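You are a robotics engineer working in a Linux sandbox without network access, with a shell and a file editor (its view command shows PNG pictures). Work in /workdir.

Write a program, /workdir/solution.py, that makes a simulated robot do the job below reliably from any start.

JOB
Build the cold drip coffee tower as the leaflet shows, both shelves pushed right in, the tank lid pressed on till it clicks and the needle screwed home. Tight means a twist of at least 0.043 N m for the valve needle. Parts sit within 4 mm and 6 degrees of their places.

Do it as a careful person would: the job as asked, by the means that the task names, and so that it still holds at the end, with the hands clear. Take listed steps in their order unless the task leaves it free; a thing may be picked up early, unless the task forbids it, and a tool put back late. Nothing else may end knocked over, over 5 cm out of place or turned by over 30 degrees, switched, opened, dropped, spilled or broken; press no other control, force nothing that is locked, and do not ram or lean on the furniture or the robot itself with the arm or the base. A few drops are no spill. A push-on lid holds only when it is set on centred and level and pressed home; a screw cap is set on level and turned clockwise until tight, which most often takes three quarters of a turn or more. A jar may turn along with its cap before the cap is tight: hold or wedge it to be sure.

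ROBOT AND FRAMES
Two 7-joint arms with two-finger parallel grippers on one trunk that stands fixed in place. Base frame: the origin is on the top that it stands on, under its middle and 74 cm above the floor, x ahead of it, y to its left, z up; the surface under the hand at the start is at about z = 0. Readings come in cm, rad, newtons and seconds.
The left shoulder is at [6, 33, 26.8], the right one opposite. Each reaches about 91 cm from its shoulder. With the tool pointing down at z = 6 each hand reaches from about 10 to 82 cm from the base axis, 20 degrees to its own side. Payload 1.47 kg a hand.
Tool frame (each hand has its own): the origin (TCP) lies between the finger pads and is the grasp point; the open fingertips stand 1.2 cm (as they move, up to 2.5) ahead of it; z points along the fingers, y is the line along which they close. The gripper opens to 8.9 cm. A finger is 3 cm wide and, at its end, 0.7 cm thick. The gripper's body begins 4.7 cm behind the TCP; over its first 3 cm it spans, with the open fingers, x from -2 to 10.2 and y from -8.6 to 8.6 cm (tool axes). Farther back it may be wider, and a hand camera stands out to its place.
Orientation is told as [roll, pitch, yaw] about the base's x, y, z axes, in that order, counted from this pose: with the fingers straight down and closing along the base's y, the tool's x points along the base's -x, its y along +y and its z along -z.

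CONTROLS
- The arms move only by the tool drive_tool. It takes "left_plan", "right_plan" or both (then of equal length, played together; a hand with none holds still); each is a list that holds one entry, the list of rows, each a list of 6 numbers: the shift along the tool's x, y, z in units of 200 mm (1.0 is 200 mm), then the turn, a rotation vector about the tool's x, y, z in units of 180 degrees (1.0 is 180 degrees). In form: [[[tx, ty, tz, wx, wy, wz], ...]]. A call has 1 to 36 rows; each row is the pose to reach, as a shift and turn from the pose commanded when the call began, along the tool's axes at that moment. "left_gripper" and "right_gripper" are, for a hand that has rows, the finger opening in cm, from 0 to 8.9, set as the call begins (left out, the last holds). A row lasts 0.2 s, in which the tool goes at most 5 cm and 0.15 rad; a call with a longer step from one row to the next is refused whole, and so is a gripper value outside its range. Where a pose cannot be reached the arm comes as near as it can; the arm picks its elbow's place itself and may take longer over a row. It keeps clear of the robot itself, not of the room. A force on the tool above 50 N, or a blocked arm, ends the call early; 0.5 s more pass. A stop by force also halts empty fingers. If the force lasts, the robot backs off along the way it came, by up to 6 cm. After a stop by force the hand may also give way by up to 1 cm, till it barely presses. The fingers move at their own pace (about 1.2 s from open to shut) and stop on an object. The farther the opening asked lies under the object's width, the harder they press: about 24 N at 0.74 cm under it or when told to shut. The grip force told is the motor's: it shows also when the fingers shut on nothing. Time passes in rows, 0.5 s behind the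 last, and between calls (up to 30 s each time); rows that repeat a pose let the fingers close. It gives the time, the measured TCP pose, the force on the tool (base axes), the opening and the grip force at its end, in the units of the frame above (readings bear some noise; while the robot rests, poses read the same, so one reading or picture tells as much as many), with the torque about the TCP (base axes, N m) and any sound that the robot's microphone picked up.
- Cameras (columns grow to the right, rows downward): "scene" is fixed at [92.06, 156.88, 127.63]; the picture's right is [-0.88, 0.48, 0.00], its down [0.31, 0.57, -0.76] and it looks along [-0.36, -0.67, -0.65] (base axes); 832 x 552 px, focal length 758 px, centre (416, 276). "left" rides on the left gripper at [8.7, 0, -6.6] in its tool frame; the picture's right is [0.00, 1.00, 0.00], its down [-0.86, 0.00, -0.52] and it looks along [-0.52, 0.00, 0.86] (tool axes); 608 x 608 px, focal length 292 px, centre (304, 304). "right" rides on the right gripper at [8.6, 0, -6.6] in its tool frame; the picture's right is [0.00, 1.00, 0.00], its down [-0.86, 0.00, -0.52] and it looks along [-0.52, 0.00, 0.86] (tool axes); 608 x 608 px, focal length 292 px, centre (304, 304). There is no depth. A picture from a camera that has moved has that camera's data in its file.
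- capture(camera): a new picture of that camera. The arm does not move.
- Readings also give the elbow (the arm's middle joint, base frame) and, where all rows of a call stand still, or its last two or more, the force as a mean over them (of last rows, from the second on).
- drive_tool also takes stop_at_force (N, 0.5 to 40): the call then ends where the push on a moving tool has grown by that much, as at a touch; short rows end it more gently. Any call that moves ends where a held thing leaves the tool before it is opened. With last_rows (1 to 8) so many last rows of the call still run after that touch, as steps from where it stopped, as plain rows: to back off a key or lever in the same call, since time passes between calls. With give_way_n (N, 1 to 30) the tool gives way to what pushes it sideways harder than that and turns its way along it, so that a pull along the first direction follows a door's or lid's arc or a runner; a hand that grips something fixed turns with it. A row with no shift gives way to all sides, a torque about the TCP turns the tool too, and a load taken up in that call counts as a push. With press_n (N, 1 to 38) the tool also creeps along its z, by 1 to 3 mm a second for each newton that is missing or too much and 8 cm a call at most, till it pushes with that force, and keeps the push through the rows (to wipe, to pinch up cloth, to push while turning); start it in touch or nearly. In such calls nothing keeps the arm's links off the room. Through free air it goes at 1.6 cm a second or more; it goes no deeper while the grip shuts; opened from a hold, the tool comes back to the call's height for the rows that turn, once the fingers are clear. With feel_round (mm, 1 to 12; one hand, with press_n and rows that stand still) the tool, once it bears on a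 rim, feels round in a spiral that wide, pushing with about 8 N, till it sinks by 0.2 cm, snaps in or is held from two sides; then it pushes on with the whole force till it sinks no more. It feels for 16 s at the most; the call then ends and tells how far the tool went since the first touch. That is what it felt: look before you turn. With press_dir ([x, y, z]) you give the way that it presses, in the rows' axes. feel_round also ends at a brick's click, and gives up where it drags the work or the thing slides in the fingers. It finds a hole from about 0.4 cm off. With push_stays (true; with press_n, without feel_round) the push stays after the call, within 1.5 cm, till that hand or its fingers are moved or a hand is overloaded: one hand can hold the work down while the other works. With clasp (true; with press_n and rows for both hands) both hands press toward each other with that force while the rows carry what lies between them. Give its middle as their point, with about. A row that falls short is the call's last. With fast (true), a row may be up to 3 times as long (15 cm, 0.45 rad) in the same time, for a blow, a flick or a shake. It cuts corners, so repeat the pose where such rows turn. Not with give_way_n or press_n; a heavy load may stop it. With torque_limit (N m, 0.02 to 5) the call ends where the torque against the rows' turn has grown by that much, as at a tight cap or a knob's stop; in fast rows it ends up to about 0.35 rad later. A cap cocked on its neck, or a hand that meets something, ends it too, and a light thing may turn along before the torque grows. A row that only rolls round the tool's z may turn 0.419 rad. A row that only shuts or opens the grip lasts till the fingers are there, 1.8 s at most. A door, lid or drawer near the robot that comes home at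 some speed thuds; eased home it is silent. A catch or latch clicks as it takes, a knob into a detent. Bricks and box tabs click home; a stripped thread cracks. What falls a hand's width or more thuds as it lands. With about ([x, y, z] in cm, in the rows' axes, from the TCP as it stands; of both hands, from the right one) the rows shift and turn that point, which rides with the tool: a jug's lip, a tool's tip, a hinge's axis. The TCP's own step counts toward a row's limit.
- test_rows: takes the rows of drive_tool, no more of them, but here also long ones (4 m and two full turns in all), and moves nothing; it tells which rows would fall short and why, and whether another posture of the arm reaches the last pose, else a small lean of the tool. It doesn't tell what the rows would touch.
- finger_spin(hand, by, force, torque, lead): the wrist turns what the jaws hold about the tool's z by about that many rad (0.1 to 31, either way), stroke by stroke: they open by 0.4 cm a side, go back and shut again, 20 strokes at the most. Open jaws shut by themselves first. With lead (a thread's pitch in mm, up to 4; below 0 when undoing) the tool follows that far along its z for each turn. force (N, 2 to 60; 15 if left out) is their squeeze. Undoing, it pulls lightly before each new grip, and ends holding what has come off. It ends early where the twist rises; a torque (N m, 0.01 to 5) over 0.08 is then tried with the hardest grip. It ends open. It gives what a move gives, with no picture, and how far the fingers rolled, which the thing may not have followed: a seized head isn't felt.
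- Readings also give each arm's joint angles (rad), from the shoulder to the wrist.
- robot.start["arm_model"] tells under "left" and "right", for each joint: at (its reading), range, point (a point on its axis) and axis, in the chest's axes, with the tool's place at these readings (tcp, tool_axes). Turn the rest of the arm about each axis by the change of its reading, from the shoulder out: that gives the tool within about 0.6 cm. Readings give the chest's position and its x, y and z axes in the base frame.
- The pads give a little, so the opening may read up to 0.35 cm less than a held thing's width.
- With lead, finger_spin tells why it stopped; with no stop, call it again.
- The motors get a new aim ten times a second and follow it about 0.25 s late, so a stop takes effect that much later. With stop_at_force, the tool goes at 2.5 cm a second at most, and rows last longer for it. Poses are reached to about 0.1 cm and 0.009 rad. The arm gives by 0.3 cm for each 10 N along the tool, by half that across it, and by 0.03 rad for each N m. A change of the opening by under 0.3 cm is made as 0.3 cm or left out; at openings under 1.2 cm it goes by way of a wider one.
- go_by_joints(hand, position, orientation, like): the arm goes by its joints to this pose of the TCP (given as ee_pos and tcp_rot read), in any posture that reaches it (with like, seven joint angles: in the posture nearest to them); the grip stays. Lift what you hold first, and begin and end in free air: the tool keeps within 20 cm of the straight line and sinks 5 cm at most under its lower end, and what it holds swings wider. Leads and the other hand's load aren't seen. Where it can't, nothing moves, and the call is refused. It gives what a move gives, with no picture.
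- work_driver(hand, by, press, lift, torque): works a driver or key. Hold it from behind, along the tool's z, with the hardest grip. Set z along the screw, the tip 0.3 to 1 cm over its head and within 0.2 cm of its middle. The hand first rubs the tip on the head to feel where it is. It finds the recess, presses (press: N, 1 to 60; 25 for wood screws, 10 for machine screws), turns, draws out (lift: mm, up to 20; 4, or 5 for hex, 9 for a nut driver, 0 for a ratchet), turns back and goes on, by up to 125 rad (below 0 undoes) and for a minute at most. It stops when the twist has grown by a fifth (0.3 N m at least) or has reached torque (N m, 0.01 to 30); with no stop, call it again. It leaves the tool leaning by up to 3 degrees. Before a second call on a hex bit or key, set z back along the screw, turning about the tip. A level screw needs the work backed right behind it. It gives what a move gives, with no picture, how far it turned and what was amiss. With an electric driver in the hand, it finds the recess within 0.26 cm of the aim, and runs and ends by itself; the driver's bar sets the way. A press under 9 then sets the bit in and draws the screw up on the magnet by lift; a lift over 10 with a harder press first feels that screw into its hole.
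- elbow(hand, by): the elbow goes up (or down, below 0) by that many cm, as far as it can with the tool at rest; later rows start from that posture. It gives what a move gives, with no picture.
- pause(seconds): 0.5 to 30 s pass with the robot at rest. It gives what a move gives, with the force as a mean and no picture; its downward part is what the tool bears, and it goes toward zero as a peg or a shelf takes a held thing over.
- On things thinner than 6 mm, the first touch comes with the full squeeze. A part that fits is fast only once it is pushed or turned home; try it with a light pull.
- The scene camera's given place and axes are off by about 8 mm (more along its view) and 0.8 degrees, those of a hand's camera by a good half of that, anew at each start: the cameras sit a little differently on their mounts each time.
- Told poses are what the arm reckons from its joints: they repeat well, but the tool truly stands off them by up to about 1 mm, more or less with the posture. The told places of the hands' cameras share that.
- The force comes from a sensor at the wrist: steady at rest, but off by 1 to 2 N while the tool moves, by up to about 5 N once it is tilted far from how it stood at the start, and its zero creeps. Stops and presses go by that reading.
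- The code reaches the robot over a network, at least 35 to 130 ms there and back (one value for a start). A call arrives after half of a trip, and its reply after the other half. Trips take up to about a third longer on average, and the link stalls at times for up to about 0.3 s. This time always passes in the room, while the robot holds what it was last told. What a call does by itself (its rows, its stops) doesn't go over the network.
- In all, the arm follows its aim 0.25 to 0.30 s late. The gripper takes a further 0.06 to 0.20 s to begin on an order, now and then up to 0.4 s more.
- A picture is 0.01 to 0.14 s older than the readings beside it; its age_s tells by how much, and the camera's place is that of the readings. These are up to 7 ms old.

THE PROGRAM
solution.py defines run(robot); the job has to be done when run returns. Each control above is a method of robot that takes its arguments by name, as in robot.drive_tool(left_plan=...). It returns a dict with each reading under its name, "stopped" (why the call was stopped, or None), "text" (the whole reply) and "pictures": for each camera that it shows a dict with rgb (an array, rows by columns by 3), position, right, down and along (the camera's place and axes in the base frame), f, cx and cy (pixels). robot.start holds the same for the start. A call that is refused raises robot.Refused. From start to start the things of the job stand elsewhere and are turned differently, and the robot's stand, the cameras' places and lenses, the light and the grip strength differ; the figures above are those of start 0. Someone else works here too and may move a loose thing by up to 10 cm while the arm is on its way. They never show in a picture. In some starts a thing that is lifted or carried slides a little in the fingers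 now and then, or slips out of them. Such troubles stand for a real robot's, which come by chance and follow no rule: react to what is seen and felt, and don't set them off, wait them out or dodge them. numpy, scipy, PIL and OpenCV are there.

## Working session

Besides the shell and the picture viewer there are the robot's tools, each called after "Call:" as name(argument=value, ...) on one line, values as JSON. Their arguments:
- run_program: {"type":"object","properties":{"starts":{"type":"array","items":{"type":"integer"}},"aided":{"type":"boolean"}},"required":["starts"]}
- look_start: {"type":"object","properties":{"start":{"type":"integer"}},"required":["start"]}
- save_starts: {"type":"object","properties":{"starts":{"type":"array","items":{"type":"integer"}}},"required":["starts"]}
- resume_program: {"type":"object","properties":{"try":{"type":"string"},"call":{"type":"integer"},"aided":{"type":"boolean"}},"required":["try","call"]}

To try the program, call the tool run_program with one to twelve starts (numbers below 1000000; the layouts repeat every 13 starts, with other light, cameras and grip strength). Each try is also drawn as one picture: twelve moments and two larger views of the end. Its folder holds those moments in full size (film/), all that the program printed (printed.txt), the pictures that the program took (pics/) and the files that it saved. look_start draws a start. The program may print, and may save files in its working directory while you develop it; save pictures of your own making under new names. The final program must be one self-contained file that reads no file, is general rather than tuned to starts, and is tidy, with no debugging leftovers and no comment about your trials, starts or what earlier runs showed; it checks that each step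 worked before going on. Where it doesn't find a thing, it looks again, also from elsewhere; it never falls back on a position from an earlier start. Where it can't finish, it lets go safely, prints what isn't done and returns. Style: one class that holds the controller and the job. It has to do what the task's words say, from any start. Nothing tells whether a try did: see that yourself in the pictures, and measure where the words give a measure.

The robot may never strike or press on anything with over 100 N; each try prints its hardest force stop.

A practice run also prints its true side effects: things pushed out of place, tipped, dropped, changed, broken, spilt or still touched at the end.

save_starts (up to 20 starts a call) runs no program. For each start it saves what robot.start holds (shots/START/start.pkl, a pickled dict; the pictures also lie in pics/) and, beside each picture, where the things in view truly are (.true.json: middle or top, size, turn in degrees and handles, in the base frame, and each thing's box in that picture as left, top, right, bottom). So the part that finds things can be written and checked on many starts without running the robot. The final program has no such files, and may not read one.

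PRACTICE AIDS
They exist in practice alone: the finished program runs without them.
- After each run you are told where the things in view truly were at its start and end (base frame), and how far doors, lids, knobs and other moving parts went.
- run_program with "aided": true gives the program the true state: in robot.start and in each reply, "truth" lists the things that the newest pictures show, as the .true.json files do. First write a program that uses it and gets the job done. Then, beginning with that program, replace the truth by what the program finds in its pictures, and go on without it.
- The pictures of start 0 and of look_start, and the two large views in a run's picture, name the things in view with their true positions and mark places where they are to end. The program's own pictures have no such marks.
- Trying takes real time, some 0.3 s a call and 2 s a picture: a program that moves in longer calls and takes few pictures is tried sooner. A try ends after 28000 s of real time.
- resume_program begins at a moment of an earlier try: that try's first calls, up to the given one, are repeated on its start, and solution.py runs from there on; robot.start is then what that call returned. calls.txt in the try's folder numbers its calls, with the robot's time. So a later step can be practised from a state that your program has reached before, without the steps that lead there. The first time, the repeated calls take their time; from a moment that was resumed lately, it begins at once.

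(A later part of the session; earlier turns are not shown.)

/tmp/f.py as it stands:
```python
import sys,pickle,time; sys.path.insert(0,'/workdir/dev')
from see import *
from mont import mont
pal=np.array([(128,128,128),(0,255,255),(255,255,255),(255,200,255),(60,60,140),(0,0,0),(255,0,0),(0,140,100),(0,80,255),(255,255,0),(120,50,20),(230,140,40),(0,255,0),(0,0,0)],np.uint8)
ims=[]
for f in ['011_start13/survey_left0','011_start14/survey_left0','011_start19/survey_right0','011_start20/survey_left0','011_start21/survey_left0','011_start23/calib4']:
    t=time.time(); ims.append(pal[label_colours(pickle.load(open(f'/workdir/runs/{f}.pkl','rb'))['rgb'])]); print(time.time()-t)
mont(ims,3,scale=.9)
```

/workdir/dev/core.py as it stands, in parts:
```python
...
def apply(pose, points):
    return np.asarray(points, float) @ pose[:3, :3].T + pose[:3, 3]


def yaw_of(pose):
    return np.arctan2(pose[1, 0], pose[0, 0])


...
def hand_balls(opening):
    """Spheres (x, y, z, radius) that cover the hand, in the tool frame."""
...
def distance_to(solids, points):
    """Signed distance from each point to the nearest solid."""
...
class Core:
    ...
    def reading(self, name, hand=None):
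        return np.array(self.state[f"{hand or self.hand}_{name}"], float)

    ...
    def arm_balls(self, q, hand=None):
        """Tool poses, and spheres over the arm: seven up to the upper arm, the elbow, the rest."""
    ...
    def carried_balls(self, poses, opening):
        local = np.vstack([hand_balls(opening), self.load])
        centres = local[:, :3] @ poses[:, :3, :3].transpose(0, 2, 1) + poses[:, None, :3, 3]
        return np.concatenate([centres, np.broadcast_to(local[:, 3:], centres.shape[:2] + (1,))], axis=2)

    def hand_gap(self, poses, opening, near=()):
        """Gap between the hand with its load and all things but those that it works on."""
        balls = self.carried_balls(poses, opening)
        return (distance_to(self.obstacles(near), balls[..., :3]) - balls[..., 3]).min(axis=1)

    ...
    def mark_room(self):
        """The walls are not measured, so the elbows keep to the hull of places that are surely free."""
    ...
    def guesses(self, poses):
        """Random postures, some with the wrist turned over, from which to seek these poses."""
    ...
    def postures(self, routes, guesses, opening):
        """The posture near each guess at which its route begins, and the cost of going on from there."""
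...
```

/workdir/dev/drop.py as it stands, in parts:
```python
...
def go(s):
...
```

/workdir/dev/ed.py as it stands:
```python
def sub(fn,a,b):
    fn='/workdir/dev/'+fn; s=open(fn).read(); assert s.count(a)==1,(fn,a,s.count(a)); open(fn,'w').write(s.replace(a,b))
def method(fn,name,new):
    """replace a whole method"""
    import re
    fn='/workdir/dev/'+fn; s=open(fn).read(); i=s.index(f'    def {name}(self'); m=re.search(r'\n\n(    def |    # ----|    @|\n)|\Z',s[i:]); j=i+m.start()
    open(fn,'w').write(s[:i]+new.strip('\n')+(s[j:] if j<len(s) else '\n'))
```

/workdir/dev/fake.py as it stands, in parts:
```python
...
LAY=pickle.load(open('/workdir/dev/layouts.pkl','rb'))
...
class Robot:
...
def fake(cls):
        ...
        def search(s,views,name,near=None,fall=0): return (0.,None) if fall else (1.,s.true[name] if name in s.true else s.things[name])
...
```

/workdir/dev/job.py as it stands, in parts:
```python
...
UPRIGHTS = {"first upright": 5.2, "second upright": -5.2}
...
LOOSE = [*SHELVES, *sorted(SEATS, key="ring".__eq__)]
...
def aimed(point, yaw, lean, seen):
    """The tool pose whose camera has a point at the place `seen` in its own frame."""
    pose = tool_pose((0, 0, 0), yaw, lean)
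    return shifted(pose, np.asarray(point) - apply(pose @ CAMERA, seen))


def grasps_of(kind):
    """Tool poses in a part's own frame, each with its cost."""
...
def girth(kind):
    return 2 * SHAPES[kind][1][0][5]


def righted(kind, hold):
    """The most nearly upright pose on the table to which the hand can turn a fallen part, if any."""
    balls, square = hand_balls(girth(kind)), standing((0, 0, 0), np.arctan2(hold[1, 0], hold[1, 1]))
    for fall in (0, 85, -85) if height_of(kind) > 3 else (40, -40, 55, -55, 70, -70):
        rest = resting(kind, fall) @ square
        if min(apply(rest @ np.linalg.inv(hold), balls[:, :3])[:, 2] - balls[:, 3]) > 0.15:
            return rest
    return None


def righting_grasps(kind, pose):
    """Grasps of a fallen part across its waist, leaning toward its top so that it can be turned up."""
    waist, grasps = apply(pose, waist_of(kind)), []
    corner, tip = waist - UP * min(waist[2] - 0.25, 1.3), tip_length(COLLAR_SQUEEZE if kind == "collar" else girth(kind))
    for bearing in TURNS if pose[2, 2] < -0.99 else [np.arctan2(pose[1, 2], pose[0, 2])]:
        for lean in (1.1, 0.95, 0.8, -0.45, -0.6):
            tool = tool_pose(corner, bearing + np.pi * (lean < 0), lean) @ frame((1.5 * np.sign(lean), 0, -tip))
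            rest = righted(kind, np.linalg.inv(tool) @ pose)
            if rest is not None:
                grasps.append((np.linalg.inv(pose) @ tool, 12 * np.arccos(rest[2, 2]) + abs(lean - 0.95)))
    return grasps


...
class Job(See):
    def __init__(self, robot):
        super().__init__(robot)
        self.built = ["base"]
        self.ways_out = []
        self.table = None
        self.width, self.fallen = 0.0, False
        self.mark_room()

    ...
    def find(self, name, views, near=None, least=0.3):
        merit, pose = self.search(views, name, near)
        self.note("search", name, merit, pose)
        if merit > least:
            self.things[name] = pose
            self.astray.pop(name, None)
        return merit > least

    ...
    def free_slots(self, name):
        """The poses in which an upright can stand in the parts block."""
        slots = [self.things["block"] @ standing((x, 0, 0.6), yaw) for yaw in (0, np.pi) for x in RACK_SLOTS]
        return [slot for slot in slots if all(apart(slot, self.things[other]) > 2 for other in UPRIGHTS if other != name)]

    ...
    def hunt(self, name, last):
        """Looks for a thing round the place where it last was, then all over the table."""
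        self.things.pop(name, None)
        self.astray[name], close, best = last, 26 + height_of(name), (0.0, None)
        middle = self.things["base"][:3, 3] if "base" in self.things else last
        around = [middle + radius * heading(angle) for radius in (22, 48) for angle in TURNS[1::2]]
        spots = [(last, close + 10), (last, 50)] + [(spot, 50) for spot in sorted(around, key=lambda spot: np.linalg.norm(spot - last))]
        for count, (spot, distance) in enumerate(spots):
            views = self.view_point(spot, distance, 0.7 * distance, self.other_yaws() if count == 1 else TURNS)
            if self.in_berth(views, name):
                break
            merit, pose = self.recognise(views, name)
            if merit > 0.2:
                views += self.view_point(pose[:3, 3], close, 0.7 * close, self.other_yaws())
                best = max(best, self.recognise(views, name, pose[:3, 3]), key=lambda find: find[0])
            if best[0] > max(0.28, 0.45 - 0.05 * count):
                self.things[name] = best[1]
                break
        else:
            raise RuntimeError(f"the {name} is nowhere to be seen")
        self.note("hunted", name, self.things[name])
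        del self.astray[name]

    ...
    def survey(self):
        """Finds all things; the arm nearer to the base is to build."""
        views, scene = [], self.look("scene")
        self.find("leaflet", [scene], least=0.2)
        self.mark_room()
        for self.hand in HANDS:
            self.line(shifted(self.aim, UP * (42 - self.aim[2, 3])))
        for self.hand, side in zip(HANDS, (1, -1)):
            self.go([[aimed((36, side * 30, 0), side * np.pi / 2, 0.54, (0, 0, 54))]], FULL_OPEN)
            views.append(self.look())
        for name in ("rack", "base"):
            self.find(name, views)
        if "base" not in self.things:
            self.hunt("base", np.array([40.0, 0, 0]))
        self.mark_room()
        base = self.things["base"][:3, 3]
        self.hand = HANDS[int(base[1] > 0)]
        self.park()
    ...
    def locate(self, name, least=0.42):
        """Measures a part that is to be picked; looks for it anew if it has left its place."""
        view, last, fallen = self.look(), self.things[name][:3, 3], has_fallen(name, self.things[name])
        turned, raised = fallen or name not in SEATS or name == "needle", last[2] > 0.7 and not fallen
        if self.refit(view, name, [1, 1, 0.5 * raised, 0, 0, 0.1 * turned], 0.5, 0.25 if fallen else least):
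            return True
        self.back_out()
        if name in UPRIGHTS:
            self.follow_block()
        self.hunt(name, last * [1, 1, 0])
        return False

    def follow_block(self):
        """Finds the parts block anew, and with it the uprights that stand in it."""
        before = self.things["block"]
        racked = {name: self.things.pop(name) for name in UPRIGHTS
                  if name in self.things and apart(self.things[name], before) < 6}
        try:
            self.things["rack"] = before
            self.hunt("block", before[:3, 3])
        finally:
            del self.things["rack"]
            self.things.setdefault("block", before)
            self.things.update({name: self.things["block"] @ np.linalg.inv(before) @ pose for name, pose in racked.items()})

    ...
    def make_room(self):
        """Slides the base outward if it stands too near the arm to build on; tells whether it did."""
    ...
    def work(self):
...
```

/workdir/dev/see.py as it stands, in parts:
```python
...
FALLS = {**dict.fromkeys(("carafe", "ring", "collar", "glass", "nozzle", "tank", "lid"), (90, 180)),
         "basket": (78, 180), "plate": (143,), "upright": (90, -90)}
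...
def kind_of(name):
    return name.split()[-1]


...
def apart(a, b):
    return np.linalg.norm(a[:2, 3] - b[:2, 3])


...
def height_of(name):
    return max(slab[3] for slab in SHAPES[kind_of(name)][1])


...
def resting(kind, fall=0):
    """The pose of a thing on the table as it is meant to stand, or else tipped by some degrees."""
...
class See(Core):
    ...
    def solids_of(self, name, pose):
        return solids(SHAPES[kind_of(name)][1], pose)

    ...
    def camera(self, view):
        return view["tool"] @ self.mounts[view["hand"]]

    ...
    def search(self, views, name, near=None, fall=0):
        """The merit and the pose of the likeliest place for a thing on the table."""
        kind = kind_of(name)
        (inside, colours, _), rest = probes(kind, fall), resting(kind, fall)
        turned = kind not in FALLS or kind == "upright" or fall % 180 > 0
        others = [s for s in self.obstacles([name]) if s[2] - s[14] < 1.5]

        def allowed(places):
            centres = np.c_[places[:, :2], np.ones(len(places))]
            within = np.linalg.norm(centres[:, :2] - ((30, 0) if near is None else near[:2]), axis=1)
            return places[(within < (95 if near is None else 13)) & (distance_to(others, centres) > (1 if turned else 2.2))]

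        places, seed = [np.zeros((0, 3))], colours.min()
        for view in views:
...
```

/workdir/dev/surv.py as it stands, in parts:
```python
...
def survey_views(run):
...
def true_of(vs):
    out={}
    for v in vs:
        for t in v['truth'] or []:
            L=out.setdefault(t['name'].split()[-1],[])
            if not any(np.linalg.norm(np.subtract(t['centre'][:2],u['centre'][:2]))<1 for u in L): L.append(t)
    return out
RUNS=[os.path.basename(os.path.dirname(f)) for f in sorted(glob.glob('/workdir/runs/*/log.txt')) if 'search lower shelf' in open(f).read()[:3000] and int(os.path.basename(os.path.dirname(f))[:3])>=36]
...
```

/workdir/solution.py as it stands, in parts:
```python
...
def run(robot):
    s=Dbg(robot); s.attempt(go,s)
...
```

```bash
cd /workdir; for f in dbg full drop fake k surv fallen ed; do echo "=== $f"; cat dev/$f.py; done; echo; cat dev/all.sh; ls /tmp/*.py; ls runs | tail -5; ls runs/045* | head -30
```

```text
=== dbg
import pickle,time,os,glob,traceback
import job
from job import *
np.set_printoptions(precision=2,suppress=True,linewidth=200)
def fmt(a):
    if isinstance(a,np.ndarray) and a.shape==(4,4): return f"[{a[0,3]:.2f} {a[1,3]:.2f} {a[2,3]:.2f} y{np.degrees(yaw_of(a)):.1f} t{np.degrees(np.arccos(min(1,abs(a[2,2])))):.1f}]"
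    if isinstance(a,(float,np.floating)): return f"{a:.2f}"
    return str(a)
class Dbg(Job):
    ncall=0; loud=False
    def __init__(s,robot):
        Job.__init__(s,robot); job.print=s.say
    def note(s,*a):
        t=' '.join([f"#{s.ncall}",*map(fmt,a)])
        open('log.txt','a').write(t+'\n')
        if s.loud: print(t)
    def say(s,*a):
        s.note(*a)
        if not s.loud: print(' '.join([f"#{s.ncall}",*map(fmt,a)])[:170])
    def call(s,control,**a):
        before=s.reading('joint angles'); n=s.state.get('time')
        try: o=Job.call(s,control,**a)
        except (RuntimeError,s.robot.Refused) as e:
            s.ncall+=isinstance(e,RuntimeError); (s.note if 'no way' in str(e) else s.say)('CALL',control,str(e)[:150]); s.note('   from',before,'to',np.array(a.get('like',0))); raise
        s.ncall+=1
        if control=='go_by_joints':
            q=s.reading('joint angles'); d=np.abs(s.arm_balls(q)[1]-s.arm_balls(np.array(a['like']))[1]).max()
            if o['stopped'] or d>5: s.note('GO off by',d,'from',before,'plan',np.array(a['like']),'got',q,o['stopped'])
        if control=='capture' and a['camera']=='scene': pickle.dump(o['pictures']['scene'],open('scene.pkl','wb'))
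        elif control=='capture':
            h=a['camera']; pic=dict(o['pictures'][h]); pic.update(truth=o.get('truth'),tool=s.measured(h),opening=float(s.reading('opening',h)),hand=h,q=s.reading('joint angles',h),things=dict(s.things),held=s.held,hold=s.hold,mount=s.mounts[h])
            pic['rgb']=cv2.imencode('.png',np.ascontiguousarray(pic['rgb']))[1]
            pickle.dump(pic,open(f'v{s.ncall:03d}.pkl','wb'))
        x=s.extra()
        if any(w in x for w in('leant','heard: th','heard: cr','passed its limit','above','blocked','left the','short by')): s.say('!!',control,x)
        return o
    def extra(s):
        x=[l[:160] for l in s.state['text'].split('\n') if not l.startswith(('time','left_','right_','chest','left joints','right joints','hardest'))]
        return ' / '.join(x).replace('the force on the tool changed by as much as was asked; the commanded pose now lies on the row','FORCE')
    def sh(s,tag=''):
        h=s.hand; o=s.state
        s.say(f"{tag} p{o[h+'_ee_pos']} e{s.measured()[:3,3]-s.aim[:3,3]} F{o[h+'_ft_force']} T{o[h+'_torque']} w{o[h+'_opening']} g{o[h+'_gripper_force']} {s.extra()}")
    def ts(s,*ks):
        tr=s.state.get('truth') or []
        if tr: s.note('   TRUE',' | '.join(f"{t['name'].split()[-1]} {t['centre'][:2]} z{t['foot_top_z']} y{t['yaw']} t{t['tilt']}" for t in tr if t['name'].split()[-1] in ks))
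    def check_hold(s,view):
        s.ts(kind_of(s.held)); Job.check_hold(s,view); s.note('   belief',s.measured()@s.hold)
    def check_seat(s,name):
        try: Job.check_seat(s,name)
        finally: s.ts(kind_of(name))
    def save(s,name):
        d={k:v for k,v in s.__dict__.items() if k not in('robot','state')}
        pickle.dump(d,open(f'st_{name.replace(" ","")}.pkl','wb')); s.note('SAVED',name,s.state['time'])
    def restore(s,run,name):
        s.__dict__.update(pickle.load(open(glob.glob(f'/workdir/runs/{run:03d}_*/st_{name.replace(" ","")}.pkl')[0],'rb')))
    def assemble(s,name): s.save(name); Job.assemble(s,name)
    def shelf_is_in(s,name):
        r=Job.shelf_is_in(s,name); s.ts('shelf','tank','base','needle'); return r
    def screw_needle(s): s.save('screw'); Job.screw_needle(s)
    def rest(s,name):
        for n in ORDER[ORDER.index(name):]:
            s.sounds=''; s.assemble(n)
            if n=='lid': s.persist('lid',s.press_lid)
        s.persist('needle',s.screw_needle); s.persist('shelves',s.push_shelves); s.park()
    def attempt(s,f,*a):
        t=time.process_time()
        try: f(*a); s.say('DONE',f'cpu {time.process_time()-t:.0f}')
        except RuntimeError as e: s.say('GAVE UP',e,[x.name for x in traceback.extract_tb(e.__traceback__)[1:]])
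=== full
import sys
sys.path.insert(0,'/workdir/dev')
from dbg import *
def run(robot):
    s=Dbg(robot); s.attempt(s.work)
=== drop
import sys
sys.path.insert(0,'/workdir/dev')
from dbg import *
def run(robot):
    s=Dbg(robot); s.attempt(go,s)
def go(s):
    views=s.survey(); s.save('surveyed'); rng=np.random.default_rng(int(abs(s.things['base'][0,3])*1000))
    for name in ['tank','glass','basket','carafe','plate','nozzle','collar','lid','ring','needle','first upright']:
        try:
            home=s.things[name]; s.pick(name); h=rng.uniform(3,26)
            spots=s.table_spots(s.things['base'][:3,3],3.); d=distance_to(s.obstacles(),spots+UP); ok=(s.reach_to(spots)>25)&(s.reach_to(spots)<60)&(np.linalg.norm(spots,axis=1)>20)&(s.reach_to(spots,HANDS[s.hand=='left'])>20)
            inner=-(spots[:,:2]@s.table[:,:2].T+s.table[:,2]).max(1)
            spot=spots[np.argmax(np.minimum(d,inner+6)*ok)]
            rest=home.copy(); rest[:2,3]=0
            s.go([[standing(spot+h*UP,y)@rest@np.linalg.inv(s.hold)] for y in TURNS],FULL_OPEN,least=1)
            w=float(s.reading('opening')); s.held=None; s.load=np.zeros((0,4))
            s.line(shifted(s.aim,3*heading(rng.uniform(0,6.3))+UP),step=1.,opening=min(8.9,w+3))
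            s.call('pause',seconds=2); s.grip(8.9)
            for yaws,dist in ((TURNS[:6],30),(TURNS[6:],40)): s.view_point(spot,dist,28 if name in UPRIGHTS else 21,yaws)
            t=[t for t in s.state['truth'] if t['name'].split()[-1]==kind_of(name)]; t=min(t,key=lambda t:np.linalg.norm(t['centre'][:2]-spot[:2])) if t else None
            s.note('DROP',name,f'h{h:.0f}',t and (np.round(t['centre'][:2]-spot[:2],1).tolist(),t['centre'][2],'tilt',t['tilt'],'yaw',t['yaw']))
            if t:
                s.things[name]=standing((*t['centre'][:2],0))
                if name in UPRIGHTS: s.things.pop(name)
        except RuntimeError as e:
            s.note('ERR',name,e); s.back_out()
            if s.held: s.let_go(8.9)
=== fake
"""Kinematic stand-in for the robot, with perfect perception."""
import pickle,time,copy,types
import job
from job import *
np.set_printoptions(precision=2,suppress=True,linewidth=200)
LAY=pickle.load(open('/workdir/dev/layouts.pkl','rb'))
LAY[2]['leaflet']=standing((8.5,65.6,0),np.radians(84))@AT_REST['leaflet']
for L in LAY.values() if isinstance(LAY,dict) else LAY: L['leaflet']=standing(L['leaflet'][:3,3]*[1,1,0],yaw_of(L['leaflet']))@frame((0,-2.12,0))@AT_REST['leaflet']; L['lower shelf']=L.pop('first shelf'); L['upper shelf']=L.pop('second shelf')
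class Robot:
    class Refused(Exception): pass
    def __init__(r,st):
        r.start=pickle.load(open(f'/workdir/shots/{st}/start.pkl','rb')); r.k=Core(r); r.log=[]; r.w={h:8.9 for h in HANDS}; r.width=None; r.dist=0
        r.q={h:np.array(r.start[h+'_joint angles']) for h in HANDS}; r.T={h:r.k.measured(h) for h in HANDS}
        for h in HANDS:
            lo,hi=np.transpose(r.start['arm_model'][h]['range']); r.k.chains[h].update(low=lo-.1,high=hi+.1)
    def reply(r,text='',stopped=None):
        o=dict(text=text,stopped=stopped,heard='snap')
        for h in HANDS:
            T=r.T[h]; o.update({h+'_ee_pos':T[:3,3].copy(),h+'_tcp_rot':Rotation.from_matrix(T[:3,:3]@TOOL_DOWN).as_euler('xyz'),h+'_joint angles':r.q[h].copy(),h+'_opening':r.w[h],h+'_ft_force':np.zeros(3),h+'_torque':np.array([0,0,.1*(r.w[h]<3)]),h+'_gripper_force':0})
        return o
    def go_by_joints(r,hand,position,orientation,like):
        r.dist+=np.abs(like-r.q[hand]).max(); r.log+=[(hand,q) for q in np.linspace(r.q[hand],like,8)]
        r.q[hand]=np.array(like); r.T[hand]=frame(position,Rotation.from_euler('xyz',orientation).as_matrix()@TOOL_DOWN); return r.reply()
    def drive_tool(r,**a):
        for h in HANDS:
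            if h+'_plan' not in a: continue
            T0=r.T[h]; r.k.hand=h
            if h+'_gripper' in a: r.w[h]=max(a[h+'_gripper'],r.width or 0) if a[h+'_gripper']<r.w[h] else a[h+'_gripper']
            for row in np.array(a[h+'_plan'][0]):
                G=T0@frame(row[:3]*20,Rotation.from_rotvec(row[3:]*np.pi).as_matrix())
                q,ok=r.k.inverse(G[None],r.q[h][None],6)
                if not ok[0] or np.abs(q[0]-r.q[h]).max()>1.5: return r.reply('short by')
                r.q[h]=q[0]; r.T[h]=G; r.log.append((h,q[0]))
        return r.reply()
def fake(cls):
    class Fake(cls):
        def __init__(s,st,true=None):
            cls.__init__(s,Robot(st)); s.true=copy.deepcopy(true or LAY[st%13]); s.looks=[]
        def grip(s,w):
            s.robot.width=None if w>s.robot.w[s.hand] else job.GRIPS[kind_of(s.now)][0] if w==0 and s.picking else None
            return cls.grip(s,w)
        picking=False
        def grasp(s,name,*a,**k):
            s.now=name; s.picking=True
            try:
                g=cls.grasp(s,name,*a,**k)
                if name=='base' or (g[2,2]>-.99 and name in SEATS and name!='needle'): print('   grasp',name,g[:3,3],g[2,0].round(2))
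                return g
            finally: s.picking=False
        def drag_base(s,spot): s.now='drag'; print('   drag',s.things['base'][:2,3],spot[:2],s.reach_to(spot).round()); cls.drag_base(s,spot); s.true['base']=s.things['base']
        def set_down(s,*b): print('   set down',s.held,s.hand); cls.set_down(s,*b)
        def travel(s,way):
            if way[0][5]*way[-1][5]<0: s.odd=s.odd+[s.now.replace(' ','')[:7]+'*'*bool(s.held)+'+-'[int(way[-1][5]<0)]]
            return cls.travel(s,way)
        odd=[]
        def view_point(s,*a):
            n,s.now=s.now,''; v=cls.view_point(s,*a); s.now=n; s.nov+=not v; return v
        nov=0
        def choose(s,routes,opening,near=(),costs=0.,least=.3):
            try: return cls.choose(s,routes,opening,near,costs,least)
            except RuntimeError:
                if s.now!='':
                    R=np.array(routes); g=s.hand_gap(R.reshape(-1,4,4),opening,near).reshape(R.shape[:2]); i=g.min(1).argmax()
                    sh=s.chains[s.hand]['points'][0]; out=[]
                    for P in R[i]:
                        q,c=s.postures(np.tile(P,(200,1,1,1)),s.guesses(np.tile(P,(200,1,1))),opening); out.append(f"r{np.linalg.norm(P[:2,3]-sh[:2]):.0f}z{P[2,3]:.0f}:{c.min():.1f}({(c<50).sum()})")
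                    print('   FAIL',s.now,s.held,'handgap',g[i],*out)
                raise
        def screw_needle(s): s.now='needle'; s.picking=True; cls.screw_needle(s); s.picking=False
        seen=()
        def shelf_is_in(s,name): s.now='push'; cls.shelf_is_in(s,name); r=name in s.seen; s.seen=s.seen+(name,); return r
        def choose_front(s): s.now='front'; cls.choose_front(s)
        def look(s,c=None): s.looks.append((s.hand,s.measured())); return dict(hand=s.hand,tool=s.measured())
        def search(s,views,name,near=None,fall=0): return (0.,None) if fall else (1.,s.true[name] if name in s.true else s.things[name])
        def fit(s,views,name,pose,*a,**k): return pose,s.mounts[s.hand],1.
    return Fake
=== k
import sys,os; sys.path.insert(0,'/workdir/dev'); os.environ['OMP_NUM_THREADS']='1'
from fake import *
import traceback
F=fake(Job)
for st in map(int,sys.argv[1:]):
    s=F(st); t=time.time(); s.now=''
    try:
        s.build()
        print(st,'ok',len(s.looks),'missed views',s.nov,f'{time.time()-t:.0f}s dist {s.robot.dist:.0f}',*s.odd,flush=True)
    except RuntimeError as e: print(st,'FAILED',s.now,s.held,e,[f.name for f in traceback.extract_tb(e.__traceback__)[2:]],flush=True)
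=== surv
"""offline check of the survey's searches on saved runs"""
import sys,os; os.environ['OMP_NUM_THREADS']='1'; sys.path.insert(0,'/workdir/dev')
from ov import *
import re
from fake import LAY
def survey_views(run):
    d=f'/workdir/runs/{run}'; log=open(d+'/log.txt').read()
    n=int(re.search(r'#(\d+) search lower shelf',log).group(1))
    ps=[load(run,f[-7:-4]) for f in sorted(glob.glob(d+'/v*.pkl')) if int(f[-7:-4])<=n]
    s=Job(R()); vs=[]
    for p in ps:
        s,v=setup(p,s); v['rgb']=p['rgb']; v['truth']=p['truth']; vs.append(v)
    s.things={k:ps[-1]['things'][k] for k in ['base'] if k in ps[-1]['things']}
    return s,vs
def true_of(vs):
    out={}
    for v in vs:
        for t in v['truth'] or []:
            L=out.setdefault(t['name'].split()[-1],[])
            if not any(np.linalg.norm(np.subtract(t['centre'][:2],u['centre'][:2]))<1 for u in L): L.append(t)
    return out
RUNS=[os.path.basename(os.path.dirname(f)) for f in sorted(glob.glob('/workdir/runs/*/log.txt')) if 'search lower shelf' in open(f).read()[:3000] and int(os.path.basename(os.path.dirname(f))[:3])>=36]
if __name__=='__main__':
    print(RUNS)
    s,vs=survey_views(RUNS[-1]); T=true_of(vs)
    for k,L in T.items(): print(k,{a:b for a,b in L[0].items() if a not in('box','name')})
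=== fallen
import sys; sys.path.insert(0,'/workdir/dev')
from surv import *
PAL=np.array([(128,128,128),(180,255,255),(255,255,255),(255,120,200),(60,70,100),(0,0,0),(0,0,0),(0,200,170),(60,120,255),(255,200,0),(150,70,40),(200,150,90),(255,0,255),(0,90,0)],np.uint8)
def cases():
    for d in sorted(glob.glob('/workdir/runs/045*')):
        run=os.path.basename(d); vs=sorted(int(f[-7:-4]) for f in glob.glob(d+'/v*.pkl'))
        for m in re.finditer(r'#(\d+) DROP ([a-z ]+) h(\d+)',open(d+'/log.txt').read()):
            n=int(m.group(1)); yield run,m.group(2),[c for c in vs if n-7<c<=n]
def truth(ps,name):
    ts=[t for p in ps for t in p['truth'] if t['name'].split()[-1]==kind_of(name) and not (name in UPRIGHTS and abs(t['centre'][2]-12.8)<.15)]
    return ts[-1] if ts else None
if __name__=='__main__':
    ims=[]; seen={}
    for run,name,calls in cases():
        ps=[load(run,c) for c in calls]; t=truth(ps,name)
        if not t or not t['tilt'] or name=='needle' or seen.get(name,0)>=(4 if name=='basket' else 2): continue
        s,v=setup(ps[-1]); x,y=s.project(v,np.array(t['centre'])).astype(int); h=70 if name in UPRIGHTS else 40
        if not(h<x<608-h and h<y<540): continue
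        seen[name]=seen.get(name,0)+1; print(run[-2:],name,t['tilt'],end=' | ')
        ims.append(cv2.resize(np.hstack([ps[-1]['rgb'][y-h:y+h,x-h:x+h],PAL[v['labels'][y-h:y+h,x-h:x+h]]]),(360,180),interpolation=cv2.INTER_CUBIC))
    sheet(ims,4)
=== ed
def sub(fn,a,b):
    fn='/workdir/dev/'+fn; s=open(fn).read(); assert s.count(a)==1,(fn,a,s.count(a)); open(fn,'w').write(s.replace(a,b))
def method(fn,name,new):
    """replace a whole method"""
    import re
    fn='/workdir/dev/'+fn; s=open(fn).read(); i=s.index(f'    def {name}(self'); m=re.search(r'\n\n(    def |    # ----|    @|\n)|\Z',s[i:]); j=i+m.start()
    open(fn,'w').write(s[:i]+new.strip('\n')+(s[j:] if j<len(s) else '\n'))

export OMP_NUM_THREADS=1 OPENBLAS_NUM_THREADS=1
python3 ${1:-/tmp/k.py} 0 1 2 3 4 5 > /tmp/k1.txt 2>&1 &  python3 ${1:-/tmp/k.py} 6 7 8 9 10 11 12 > /tmp/k2.txt 2>&1; wait; cat /tmp/k1.txt /tmp/k2.txt
/tmp/a.py
/tmp/b.py
/tmp/c.py
/tmp/d.py
/tmp/e.py
/tmp/ed.py
/tmp/f.py
/tmp/g.py
/tmp/h.py
/tmp/k.py
/tmp/k2.py
/tmp/k3.py
/tmp/k4.py
/tmp/l.py
/tmp/lay.py
/tmp/m.py
/tmp/plan.py
/tmp/q.py
/tmp/t.py
/tmp/u.py
045_start44
045_start46
045_start47
045_start48
045_start50
runs/045_start40:
calls.txt
film
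film.png
log.txt
pics
printed.txt
scene.pkl
solution.py
st_surveyed.pkl
v005.pkl
v009.pkl
v014.pkl
v020.pkl
v022.pkl
v026.pkl
v028.pkl
v030.pkl
v035.pkl
v038.pkl
v041.pkl
v051.pkl
v053.pkl
v056.pkl
v059.pkl
v069.pkl
v071.pkl
v074.pkl
v077.pkl
v087.pkl
```

```bash
cd /workdir/dev; cat > /tmp/e.py <<'EOF'
import sys; sys.path.insert(0,'/workdir/dev')
from ed import *
sub('see.py','if s[2] - s[14] < 1.5]','if s[2] - s[14] < 0.5]')
method('job.py','follow_block','''
    def follow_block(self):
        """Finds the parts block anew, and with it the uprights that stand in it."""
        before = self.things["block"]
        try:
            self.hunt("block", before[:3, 3])
        finally:
            change = self.things.setdefault("block", before) @ np.linalg.inv(before)
        for name in UPRIGHTS:
            if name in self.things and apart(self.things[name], before) < 6:
                self.things[name] = change @ self.things[name]
''')
sub('job.py','''close, best = last, 26 + height_of(name), (0.0, None)''','''close, best = last, 26 + height_of("rack" if name == "block" else name), (0.0, None)''')
sub('job.py','''        return [slot for slot in slots if all(apart(slot, self.things[other]) > 2 for other in UPRIGHTS if other != name)]''',
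'''        others = [self.things[other] for other in UPRIGHTS if other != name and other in self.things]
        return [slot for slot in slots if all(apart(slot, other) > 2 for other in others)]''')
sub('job.py','(40, -40, 55, -55, 70, -70)','(40, -40, 55, -55, 70, -70, 80, -80)')
sub('job.py','for lean in (1.1, 0.95, 0.8, -0.45, -0.6):','for lean in (1.2, 1.1, 0.95, 0.8, -0.45, -0.6):')
EOF
python3 /tmp/e.py
cat > /tmp/f.py <<'EOF'
import sys; sys.path.insert(0,'/workdir/dev')
from job import *
for kind,falls in FALLS.items():
    for f in falls:
        pose=resting(kind,f); g=righting_grasps(kind,pose)
        out=[]
        for gr,c in g[:6]:
            tool=pose@gr; b=hand_balls(girth(kind)+2.2); low=(apply(tool,b[:,:3])[:,2]-b[:,3]).min()
            rest=righted(kind,np.linalg.inv(gr)); out.append(f"l{np.degrees(np.arcsin(tool[2,0])):.0f}/r{np.degrees(np.arccos(rest[2,2])):.0f}/z{low:.1f}")
        print(kind,f,len(g),*out)
EOF
python3 /tmp/f.py; grep -h -i "someone\|moved" /workdir/runs/04*/printed.txt /workdir/runs/04*/calls.txt | head
```

```text
carafe 90 6 l69/r0/z1.7 l63/r0/z2.0 l54/r0/z2.1 l46/r0/z2.2 l-26/r0/z2.3 l-34/r0/z2.3
carafe 180 60 l69/r85/z2.5 l63/r85/z2.7 l54/r85/z2.8 l-26/r85/z3.0 l-34/r85/z3.0 l69/r85/z2.5
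ring 90 6 l69/r40/z1.7 l63/r40/z2.0 l54/r40/z2.1 l46/r40/z2.2 l-26/r40/z2.3 l-34/r40/z2.3
ring 180 48 l69/r70/z0.4 l63/r80/z0.7 l54/r80/z0.8 l-34/r80/z0.9 l69/r70/z0.4 l63/r80/z0.7
collar 90 6 l69/r40/z1.6 l63/r40/z1.8 l54/r40/z1.9 l46/r40/z2.0 l-26/r40/z2.1 l-34/r40/z2.1
collar 180 48 l69/r70/z0.5 l63/r80/z0.7 l54/r80/z0.8 l-34/r80/z1.0 l69/r70/z0.5 l63/r80/z0.7
glass 90 6 l69/r0/z1.4 l63/r0/z1.6 l54/r0/z1.6 l46/r0/z1.7 l-26/r0/z1.8 l-34/r0/z1.8
glass 180 48 l69/r85/z1.2 l63/r85/z1.3 l54/r85/z1.4 l-34/r85/z1.5 l69/r85/z1.2 l63/r85/z1.3
nozzle 90 6 l69/r40/z1.5 l63/r40/z1.7 l54/r40/z1.8 l46/r40/z1.8 l-26/r40/z1.9 l-34/r40/z1.9
nozzle 180 24 l69/r70/z0.4 l63/r80/z0.6 l69/r70/z0.4 l63/r80/z0.6 l69/r70/z0.4 l63/r80/z0.6
tank 90 6 l69/r0/z1.7 l63/r0/z2.0 l54/r0/z2.1 l46/r0/z2.2 l-26/r0/z2.3 l-34/r0/z2.3
tank 180 60 l69/r85/z1.9 l63/r85/z2.1 l54/r85/z2.2 l-26/r85/z2.4 l-34/r85/z2.4 l69/r85/z1.9
lid 90 6 l69/r40/z1.8 l63/r40/z2.0 l54/r40/z2.1 l46/r40/z2.2 l-26/r40/z2.3 l-34/r40/z2.3
lid 180 48 l69/r70/z0.4 l63/r80/z0.7 l54/r80/z0.8 l-34/r80/z0.9 l69/r70/z0.4 l63/r80/z0.7
basket 78 6 l69/r0/z1.7 l63/r0/z1.9 l54/r0/z2.0 l46/r0/z2.1 l-26/r0/z2.2 l-34/r0/z2.1
basket 180 48 l69/r85/z0.4 l63/r85/z0.6 l54/r85/z0.7 l-34/r85/z0.9 l69/r85/z0.4 l63/r85/z0.6
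plate 143 6 l69/r40/z0.6 l63/r40/z0.8 l54/r55/z0.9 l46/r55/z0.9 l-26/r80/z1.0 l-34/r70/z1.0
upright 90 6 l69/r0/z0.4 l63/r0/z0.7 l54/r0/z0.8 l46/r0/z0.9 l-26/r0/z1.0 l-34/r0/z1.0
upright -90 6 l69/r0/z0.4 l63/r0/z0.7 l54/r0/z0.8 l46/r0/z0.9 l-26/r0/z1.0 l-34/r0/z1.0
#127 CALL go_by_joints it found no way there; nothing moved
#130 CALL go_by_joints it found no way there; nothing moved
#131 CALL go_by_joints it found no way there; nothing moved
#169 CALL go_by_joints it found no way there; nothing moved
#170 CALL go_by_joints it found no way there; nothing moved
#409 CALL go_by_joints it found no way there; nothing moved
#410 CALL go_by_joints it found no way there; nothing moved
#414 CALL go_by_joints it found no way there; nothing moved
#418 CALL go_by_joints it found no way there; nothing moved
#207 CALL go_by_joints it found no way there; nothing moved
```

```bash
cd /workdir/dev; cat > build.py <<'EOF'
"""Merges core.py, see.py and job.py into one self-contained solution."""
import ast,re,sys
HEAD='''"""Builds the cold drip coffee tower.

Lengths are in cm. Each part is modelled as a stack of slabs; it is found by its colour and measured by
fitting the model's edges to the pictures of the hand's camera. One arm does the building, along ways that
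are planned round the things found, and each step is checked by sight or touch before the next.
"""
from contextlib import suppress
from functools import lru_cache

import cv2
import numpy as np
from scipy.spatial import ConvexHull
from scipy.spatial.transform import Rotation
'''
consts,funcs,inits,methods=[],[],[],[]
for fn in ('core','see','job'):
    src=open(f'/workdir/dev/{fn}.py').read(); lines=src.split('\n'); drop=set()
    for n in ast.walk(ast.parse(src)):
        if isinstance(n,ast.Expr) and isinstance(n.value,ast.Call) and getattr(n.value.func,'attr','')=='note': drop|=set(range(n.lineno-1,n.end_lineno))
        if isinstance(n,ast.FunctionDef) and n.name=='note': drop|=set(range(n.lineno-1,n.end_lineno+1))
        if isinstance(n,(ast.Import,ast.ImportFrom)): drop|=set(range(n.lineno-1,n.end_lineno))
    src='\n'.join(l for i,l in enumerate(lines) if i not in drop)
    top,cls=re.split(r'^class (?:Core|See|Job)\b.*\n',src,flags=re.M)
    funcs.append(top.strip('\n'))
    m=re.match(r'    def __init__\(self, robot\):\n(.*?)\n\n(.*)',cls,flags=re.S)
    inits+=[l for l in m.group(1).split('\n') if 'super()' not in l]
    methods.append(m.group(2).strip('\n'))
titles=['geometry and the robot','the shapes of things, and how they look','how the parts are gripped and where they belong']
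out=HEAD+'\n'+'\n\n\n'.join(f'# ---- {t} ----\n\n{f}' for t,f in zip(titles,funcs))
out+='\n\n\nclass TowerBuilder:\n    """Drives the robot through the whole job."""\n\n    def __init__(self, robot):\n'+'\n'.join(inits)+'\n\n'+'\n\n'.join(methods)
out+='\n\n\ndef run(robot):\n    TowerBuilder(robot).work()\n'
compile(out,'solution.py','exec')
open(sys.argv[1] if len(sys.argv)>1 else '/workdir/solution.py','w').write(out)
print(len(out.split('\n')),'lines; longest',max(map(len,out.split('\n'))))
EOF
python3 build.py /tmp/built.py && python3 -m pyflakes /tmp/built.py 2>&1 | head; grep -n "class TowerBuilder" -A 28 /tmp/built.py; diff /tmp/k.py k.py && echo same; cd /workdir/dev; timeout 560 bash all.sh
```

```text
1599 lines; longest 140
python3.13: No module named pyflakes
424:class TowerBuilder:
425-    """Drives the robot through the whole job."""
426-
427-    def __init__(self, robot):
428-        self.robot = robot
429-        self.state = dict(robot.start)
430-        self.rng = np.random.default_rng(0)
431-        self.chains = {hand: self.read_chain(hand) for hand in HANDS}
432-        self.aims = {hand: self.measured(hand) for hand in HANDS}
433-        self.hand = "left"
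434-        self.things = {}
435-        self.astray = {}
436-        self.held = None
437-        self.load = np.zeros((0, 4))
438-        self.room = self.leeway = None
439-        self.shunned = []
440-        self.sounds = ""
441-        self.mounts = {"left": CAMERA, "right": CAMERA, "scene": np.eye(4)}
442-        self.hold = None
443-        self.built = ["base"]
444-        self.ways_out = []
445-        self.table = None
446-        self.width, self.fallen = 0.0, False
447-        self.mark_room()
448-
449-    # ---- readings ----
450-
451-    def call(self, control, **arguments):
452-        reply = getattr(self.robot, control)(**arguments)
same
   set down carafe left
   drag [20.  25.8] [35.  27.3] 30.0
   grasp base [0.72 4.3  3.89] -0.3
0 ok 81 missed views 0 80s dist 85 lowersh- collar+
   drag [24.9 31.5] [36.9 30. ] 31.0
   grasp base [ 0.72 -4.3   3.89] -0.3
1 ok 79 missed views 0 64s dist 95
2 ok 76 missed views 0 65s dist 91 basket- plate+
   set down plate left
   drag [24.1 24.6] [39.1 29.1] 33.0
   grasp base [ 0.   -4.3   3.64] 0.0
3 ok 81 missed views 0 59s dist 81 needle- needle*+
upper shelf: it needs another grip
   set down upper shelf left
4 ok 78 missed views 0 44s dist 67
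5 ok 76 missed views 0 72s dist 72 collar- glass+
6 FAILED  None no free posture reaches there ['survey', 'go', 'choose', 'choose']
7 ok 76 missed views 0 92s dist 78 needle- needle+
   grasp lid [0.37 0.21 2.86] 0.2
8 ok 76 missed views 0 53s dist 78
   grasp ring [ 0.26 -0.46  2.94] -0.25
9 ok 76 missed views 0 70s dist 103 ring- firstup+ lowersh- collar+ basket- plate+
   drag [30.2 25.6] [31.7 21.1] 28.0
   grasp base [0.   4.3  3.64] 0.0
10 ok 79 missed views 0 52s dist 93
   grasp lid [0.21 0.37 2.86] 0.2
11 ok 76 missed views 0 55s dist 73 needle- needle+
   grasp nozzle [ 0.12 -0.21  3.74] 0.2
12 ok 76 missed views 0 57s dist 69
```

```bash
cd /workdir/dev; cat > /tmp/e.py <<'EOF'
import sys; sys.path.insert(0,'/workdir/dev')
from fake import *
F=fake(Job)
for st in (6,):
    s=F(st); s.now=''
    s.find("leaflet",[],least=.2); s.mark_room(); print(s.things['leaflet'][:3,3],s.things['leaflet'][:3,1]); print(s.room,s.leeway)
    for s.hand,side in zip(HANDS,(1,-1)):
        for y in (30,24,18):
            P=aimed((36, side * y, 0), side * np.pi / 2, 0.54, (0, 0, 54))
            q,c=s.postures(np.tile(P,(200,1,1,1)),s.guesses(np.tile(P,(200,1,1))),8.9); print(s.hand,y,P[:3,3],c.min(), s.hand_gap(P[None],8.9))
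EOF
python3 /tmp/e.py
```

```text
[ 54.29 -40.52  13.6 ] [ 0.5  -0.04  0.86]
[[  0.9    0.43 -48.82]
 [ -1.    -0.    -5.01]
 [  1.    -0.09 -65.23]
 [  0.2   -0.98 -72.88]
 [  0.2    0.98 -44.31]
 [ -0.96  -0.29 -14.38]
 [ -0.97  -0.26 -13.38]
 [ -0.97   0.26 -13.38]
 [ -0.26   0.97 -40.94]
 [ -0.71   0.71 -29.72]] [ 4.5 11.   4.5 11.  11.  11.  11.  11.  11.  11. ]
left 30 [36.   33.88 43.92] 113.44525501577061 [59.66]
left 24 [36.   27.88 43.92] 104.54550791805725 [54.45]
left 18 [36.   21.88 43.92] 1.5984877030210498 [49.43]
right 30 [ 36.   -33.88  43.92] 1.2500780088404253 [26.42]
right 24 [ 36.   -27.88  43.92] 1.487930509299264 [26.83]
right 18 [ 36.   -21.88  43.92] 1.7076496176964349 [27.25]
```

```bash
cd /workdir/dev; cat > /tmp/e.py <<'EOF'
import sys; sys.path.insert(0,'/workdir/dev')
from ed import *
sub('job.py','''            self.go([[aimed((36, side * 30, 0), side * np.pi / 2, 0.54, (0, 0, 54))]], FULL_OPEN)
''','''            poses = [aimed((36 - inward / 2, side * (30 - inward), 0), side * np.pi / 2, 0.54, (0, 0, 54)) for inward in (0, 6, 12)]
            self.go([[pose] for pose in poses], FULL_OPEN, costs=np.array([0, 2, 4]))
''')
EOF
python3 /tmp/e.py; OMP_NUM_THREADS=1 python3 /tmp/k.py 6 & 
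cat > /tmp/s.py <<'EOF'
import sys; sys.path.insert(0,'/workdir/dev')
from surv import *
import time
runs=[r for r in RUNS if r[:3] in ('044','045')]
for run in runs[int(sys.argv[1])::int(sys.argv[2])]:
    s,vs=survey_views(run); T=true_of(vs); out=[]; t=time.time()
    for name in ['rack',*LOOSE]:
        m,pose=s.search(vs,name); k='block' if name=='rack' else kind_of(name)
        if pose is None: out.append(f'{name}:NONE'); continue
        c=apply(pose,UP*height_of(name)/2*(name=='needle'))
        d=min([np.linalg.norm(c[:2]-t_['centre'][:2]) for t_ in T.get(k,[])] or [99])
        if m>.3: s.things[name]=pose
        out.append(f"{name[:4]}{m*100:.0f}"+('' if d<1.5 else f'(!{d:.0f})'))
    print(run[:3],run[9:],*out,f'{time.time()-t:.0f}s',flush=True)
EOF
timeout 570 python3 /tmp/s.py 0 2; wait
```

```text
044 26 rack73 lowe87(!2) uppe74(!2) cara51 coll74 glas68 bask74 plat89 nozz74 tank62 lid89 need55 ring80 12s
044 30 rack74 lowe89(!2) uppe88(!2) cara56 coll66 glas75 bask87 plat69 nozz86 tank71 lid96 need49 ring89 10s
   drag [ 22.2 -23.7] [ 28.2 -14.7] 29.0
   grasp base [-0.72  4.3   3.89] -0.3
   FAIL first upright None handgap [3.36 1.82 1.16] r46z30:2.4(170) r46z27:3.1(169) r46z24:103.9(0)
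first upright: no free posture reaches there
   FAIL first upright None handgap [3.36 1.82 1.16] r46z30:2.4(163) r46z27:3.1(166) r46z24:103.9(0)
first upright: no free posture reaches there
   set down first upright left
   FAIL first upright None handgap [3.36 1.82 1.16] r46z30:2.2(153) r46z27:3.0(158) r46z24:103.8(0)
first upright: no free posture reaches there
   FAIL first upright None handgap [3.36 1.82 1.16] r46z30:2.2(165) r46z27:3.0(168) r46z24:103.8(0)
first upright: no free posture reaches there
   set down first upright left
   FAIL first upright None handgap [3.36 1.82 1.16] r46z30:2.2(175) r46z27:3.0(160) r46z24:103.8(0)
first upright: no free posture reaches there
   FAIL first upright None handgap [3.36 1.82 1.16] r46z30:2.2(163) r46z27:3.0(167) r46z24:103.8(0)
first upright: no free posture reaches there
   set down first upright left
   FAIL first upright None handgap [3.36 1.82 1.16] r46z30:2.2(170) r46z27:3.0(161) r46z24:103.8(0)
first upright: no free posture reaches there
   FAIL first upright None handgap [3.36 1.82 1.16] r46z30:2.2(169) r46z27:3.0(166) r46z24:103.8(0)
first upright: no free posture reaches there
   set down first upright left
   FAIL first upright None handgap [3.36 1.82 1.16] r46z30:2.2(171) r46z27:3.0(165) r46z24:103.8(0)
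first upright: no free posture reaches there
6 FAILED first upright None the first upright is not in its place ['assemble']
044 34 rack63 lowe90(!2) uppe71(!2) cara32 coll87 glas42 bask82 plat81 nozz78 tank67 lid84 need58 ring72 14s
044 36 rack73 lowe91(!2) uppe86(!2) cara77 coll89 glas86 bask90 plat93 nozz92 tank64 lid96 need70 ring88 10s
044 38 rack66 lowe95(!2) uppe90(!2) cara47 coll78 glas51 bask85 plat85 nozz79 tank64 lid90 need61 ring80 13s
045 41 rack81 lowe93(!2) uppe89(!2) cara72 coll88 glas87 bask87 plat92 nozz89 tank72 lid86 need72 ring85 10s
045 44 rack74 lowe93(!2) uppe97(!2) cara65 coll91 glas67 bask93 plat94 nozz90 tank73 lid93 need78 ring84 11s
045 47 rack67 lowe95(!2) uppe91(!2) cara38 coll80 glas50 bask70 plat88 nozz77 tank62 lid80 need51 ring85 9s
045 50 rack77 lowe89(!2) uppe87(!2) cara84 coll93 glas78 bask89 plat90 nozz89 tank67 lid92 need69 ring91 11s
```

```bash
cd /workdir/dev; cat > /tmp/e.py <<'EOF'
import sys; sys.path.insert(0,'/workdir/dev')
from fake import *
F=fake(Job)
s=F(6); s.now=''
s.survey(); s.make_room()
for k,v in s.things.items(): print(k,v[:3,3],np.degrees(yaw_of(v)).round())
print(s.hand, s.reading('ee_pos','left'))
for g,_ in grasps_of('upright'):
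    P=s.things['first upright']@g
    q,c=s.postures(np.tile(P,(200,1,1,1)),s.guesses(np.tile(P,(200,1,1))),3.4); i=c.argmin(); q=q[i:i+1]
    poses,arm=s.arm_balls(q); outer=np.concatenate([arm[:,12:],s.carried_balls(poses,3.4)],1)
    print(c.min(),q,s.hand_gap(P[None],3.4,['first upright']))
    for n in s.things: 
        d=(distance_to(s.solids_of(n,s.things[n]),arm[0,4:,:3])-arm[0,4:,3])
        if d.min()<4: print(n,d)
    print((2-arm[0,7:12,:2]@s.room[:,:2].T-s.room[:,2]).min(), (s.leeway-outer[0,:,:2]@s.room[:,:2].T-s.room[:,2]).min(0), s.room, s.leeway)
EOF
python3 /tmp/e.py; ls /workdir/shots/6/pics; ls /workdir/runs | grep -E "start(6|19|32|45)$"
```

```text
   drag [ 22.2 -23.7] [ 28.2 -14.7] 29.0
   grasp base [-0.72  4.3   3.89] -0.3
leaflet [ 54.29 -40.52  13.6 ] -95.0
base [ 28.2 -14.7   0. ] -84.0
lower shelf [  6.   -18.09   0.  ] -86.0
upper shelf [12.12 17.83  0.  ] -149.0
carafe [  4.1 -58.2   0. ] 19.0
collar [ 18.8 -39.2   0. ] 96.0
glass [ 33.8 -58.9   0. ] 10.0
basket [ 37. -44.   0.] 46.0
plate [  0.  -46.4   0. ] -73.0
nozzle [ 16.5 -48.1   0. ] 74.0
tank [ 21.5 -63.1   0. ] 31.0
lid [ 18.7 -73.5   0. ] 151.0
needle [20.26  3.27  0.21] -10.0
ring [ 38.8 -24.6   0. ] 72.0
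block [31.   5.9  0. ] -61.0
first upright [31.   5.9  0.6] -61.0
second upright [28.33 10.71  0.6 ] -61.0
right [38.23 19.36 41.  ]
103.65994721211683 [[ 1.   -0.03  0.    2.04  0.    1.13 -2.65]] [1.16]
12.158543822963194 [18.56 36.07 35.49 64.26 39.09 73.39 46.25 40.89 41.44 48.71 52.96] [[  0.9    0.43 -48.82]
 [ -1.    -0.    -5.01]
 [  1.    -0.09 -65.23]
 [  0.27  -0.96 -75.82]
 [  0.2    0.98 -44.31]
 [ -0.04  -1.   -72.69]
 [ -0.97   0.26 -13.38]
 [ -0.97  -0.26 -13.38]
 [ -0.96  -0.29 -14.38]
 [ -0.26   0.97 -40.94]
 [ -0.71   0.71 -29.72]] [ 4.5 11.   4.5  4.5 11.  11.  11.  11.  11.  11.  11. ]
103.54840973737937 [[ 1.   -0.03 -0.    2.05 -0.    1.13  0.49]] [1.16]
12.151625917291717 [13.71 36.06 31.82 64.25 37.57 73.38 46.63 40.87 41.42 48.71 52.96] [[  0.9    0.43 -48.82]
 [ -1.    -0.    -5.01]
 [  1.    -0.09 -65.23]
 [  0.27  -0.96 -75.82]
 [  0.2    0.98 -44.31]
 [ -0.04  -1.   -72.69]
 [ -0.97   0.26 -13.38]
 [ -0.97  -0.26 -13.38]
 [ -0.96  -0.29 -14.38]
 [ -0.26   0.97 -40.94]
 [ -0.71   0.71 -29.72]] [ 4.5 11.   4.5  4.5 11.  11.  11.  11.  11.  11.  11. ]
000_left.json
000_left.png
000_left.true.json
000_right.json
000_right.png
000_right.true.json
000_scene.json
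000_scene.png
000_scene.true.json
002_start6
011_start19
038_start6
040_start6
041_start6
```

```bash
cd /workdir/dev; grep -n "stopped\|!!\|CALL" ../runs/044_start33/printed.txt | head -5; cat > /tmp/e.py <<'EOF'
import sys; sys.path.insert(0,'/workdir/dev')
from fake import *
for st in range(13):
    L=LAY[st]; print(st,'leaflet',L['leaflet'][:2,3].round(),'back',np.degrees(np.arctan2(*L['leaflet'][1::-1,1])).round(),'base',L['base'][:2,3].round(),np.degrees(yaw_of(L['base'])).round(),'rack',np.degrees(yaw_of(L['rack'])).round())
EOF
python3 /tmp/e.py; grep -n "go_by_joints" ../runs/044_start33/calls.txt | head -40 | tail -14 | cut -c1-260
```

```text
1:#50 !! go_by_joints stops so far: 1, the hardest at 50 N / stopped (left hand): the force on the tool passed its limit at 50 N (the readings are from after the stop); the
0 leaflet [ 6. 65.] back -173.0 base [20. 26.] -92.0 rack 91.0
1 leaflet [11. 66.] back 180.0 base [25. 32.] 25.0 rack 94.0
2 leaflet [11. 65.] back 174.0 base [31. 20.] 2.0 rack 110.0
3 leaflet [ 6. 64.] back 173.0 base [24. 25.] 40.0 rack 69.0
4 leaflet [40. 63.] back 124.0 base [36. 22.] -105.0 rack 29.0
5 leaflet [45. 62.] back 133.0 base [37. 19.] 48.0 rack 15.0
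6 leaflet [ 54. -41.] back -5.0 base [ 22. -24.] -84.0 rack -61.0
7 leaflet [30. 58.] back 132.0 base [40. 22.] 47.0 rack 48.0
8 leaflet [35. 57.] back 134.0 base [38. 19.] 42.0 rack 10.0
9 leaflet [ 7. 66.] back -177.0 base [35. 32.] 86.0 rack 68.0
10 leaflet [ 4. 62.] back 177.0 base [30. 26.] 163.0 rack 71.0
11 leaflet [26. 64.] back 145.0 base [43. 26.] 28.0 rack 53.0
12 leaflet [31. 55.] back 148.0 base [38. 19.] -142.0 rack 13.0
36:36 82.0 s go_by_joints
38:38 84.7 s go_by_joints
40:40 87.3 s go_by_joints
42:42 89.6 s go_by_joints
44:44 92.4 s go_by_joints
46:46 97.5 s go_by_joints
47:47 100.4 s go_by_joints
48:48 101.5 s go_by_joints
50:50 104.9 s go_by_joints
51:51 107.5 s go_by_joints
52:52 109.7 s go_by_joints
54:54 113.2 s go_by_joints
56:56 118.9 s go_by_joints
57:57 120.1 s go_by_joints
```

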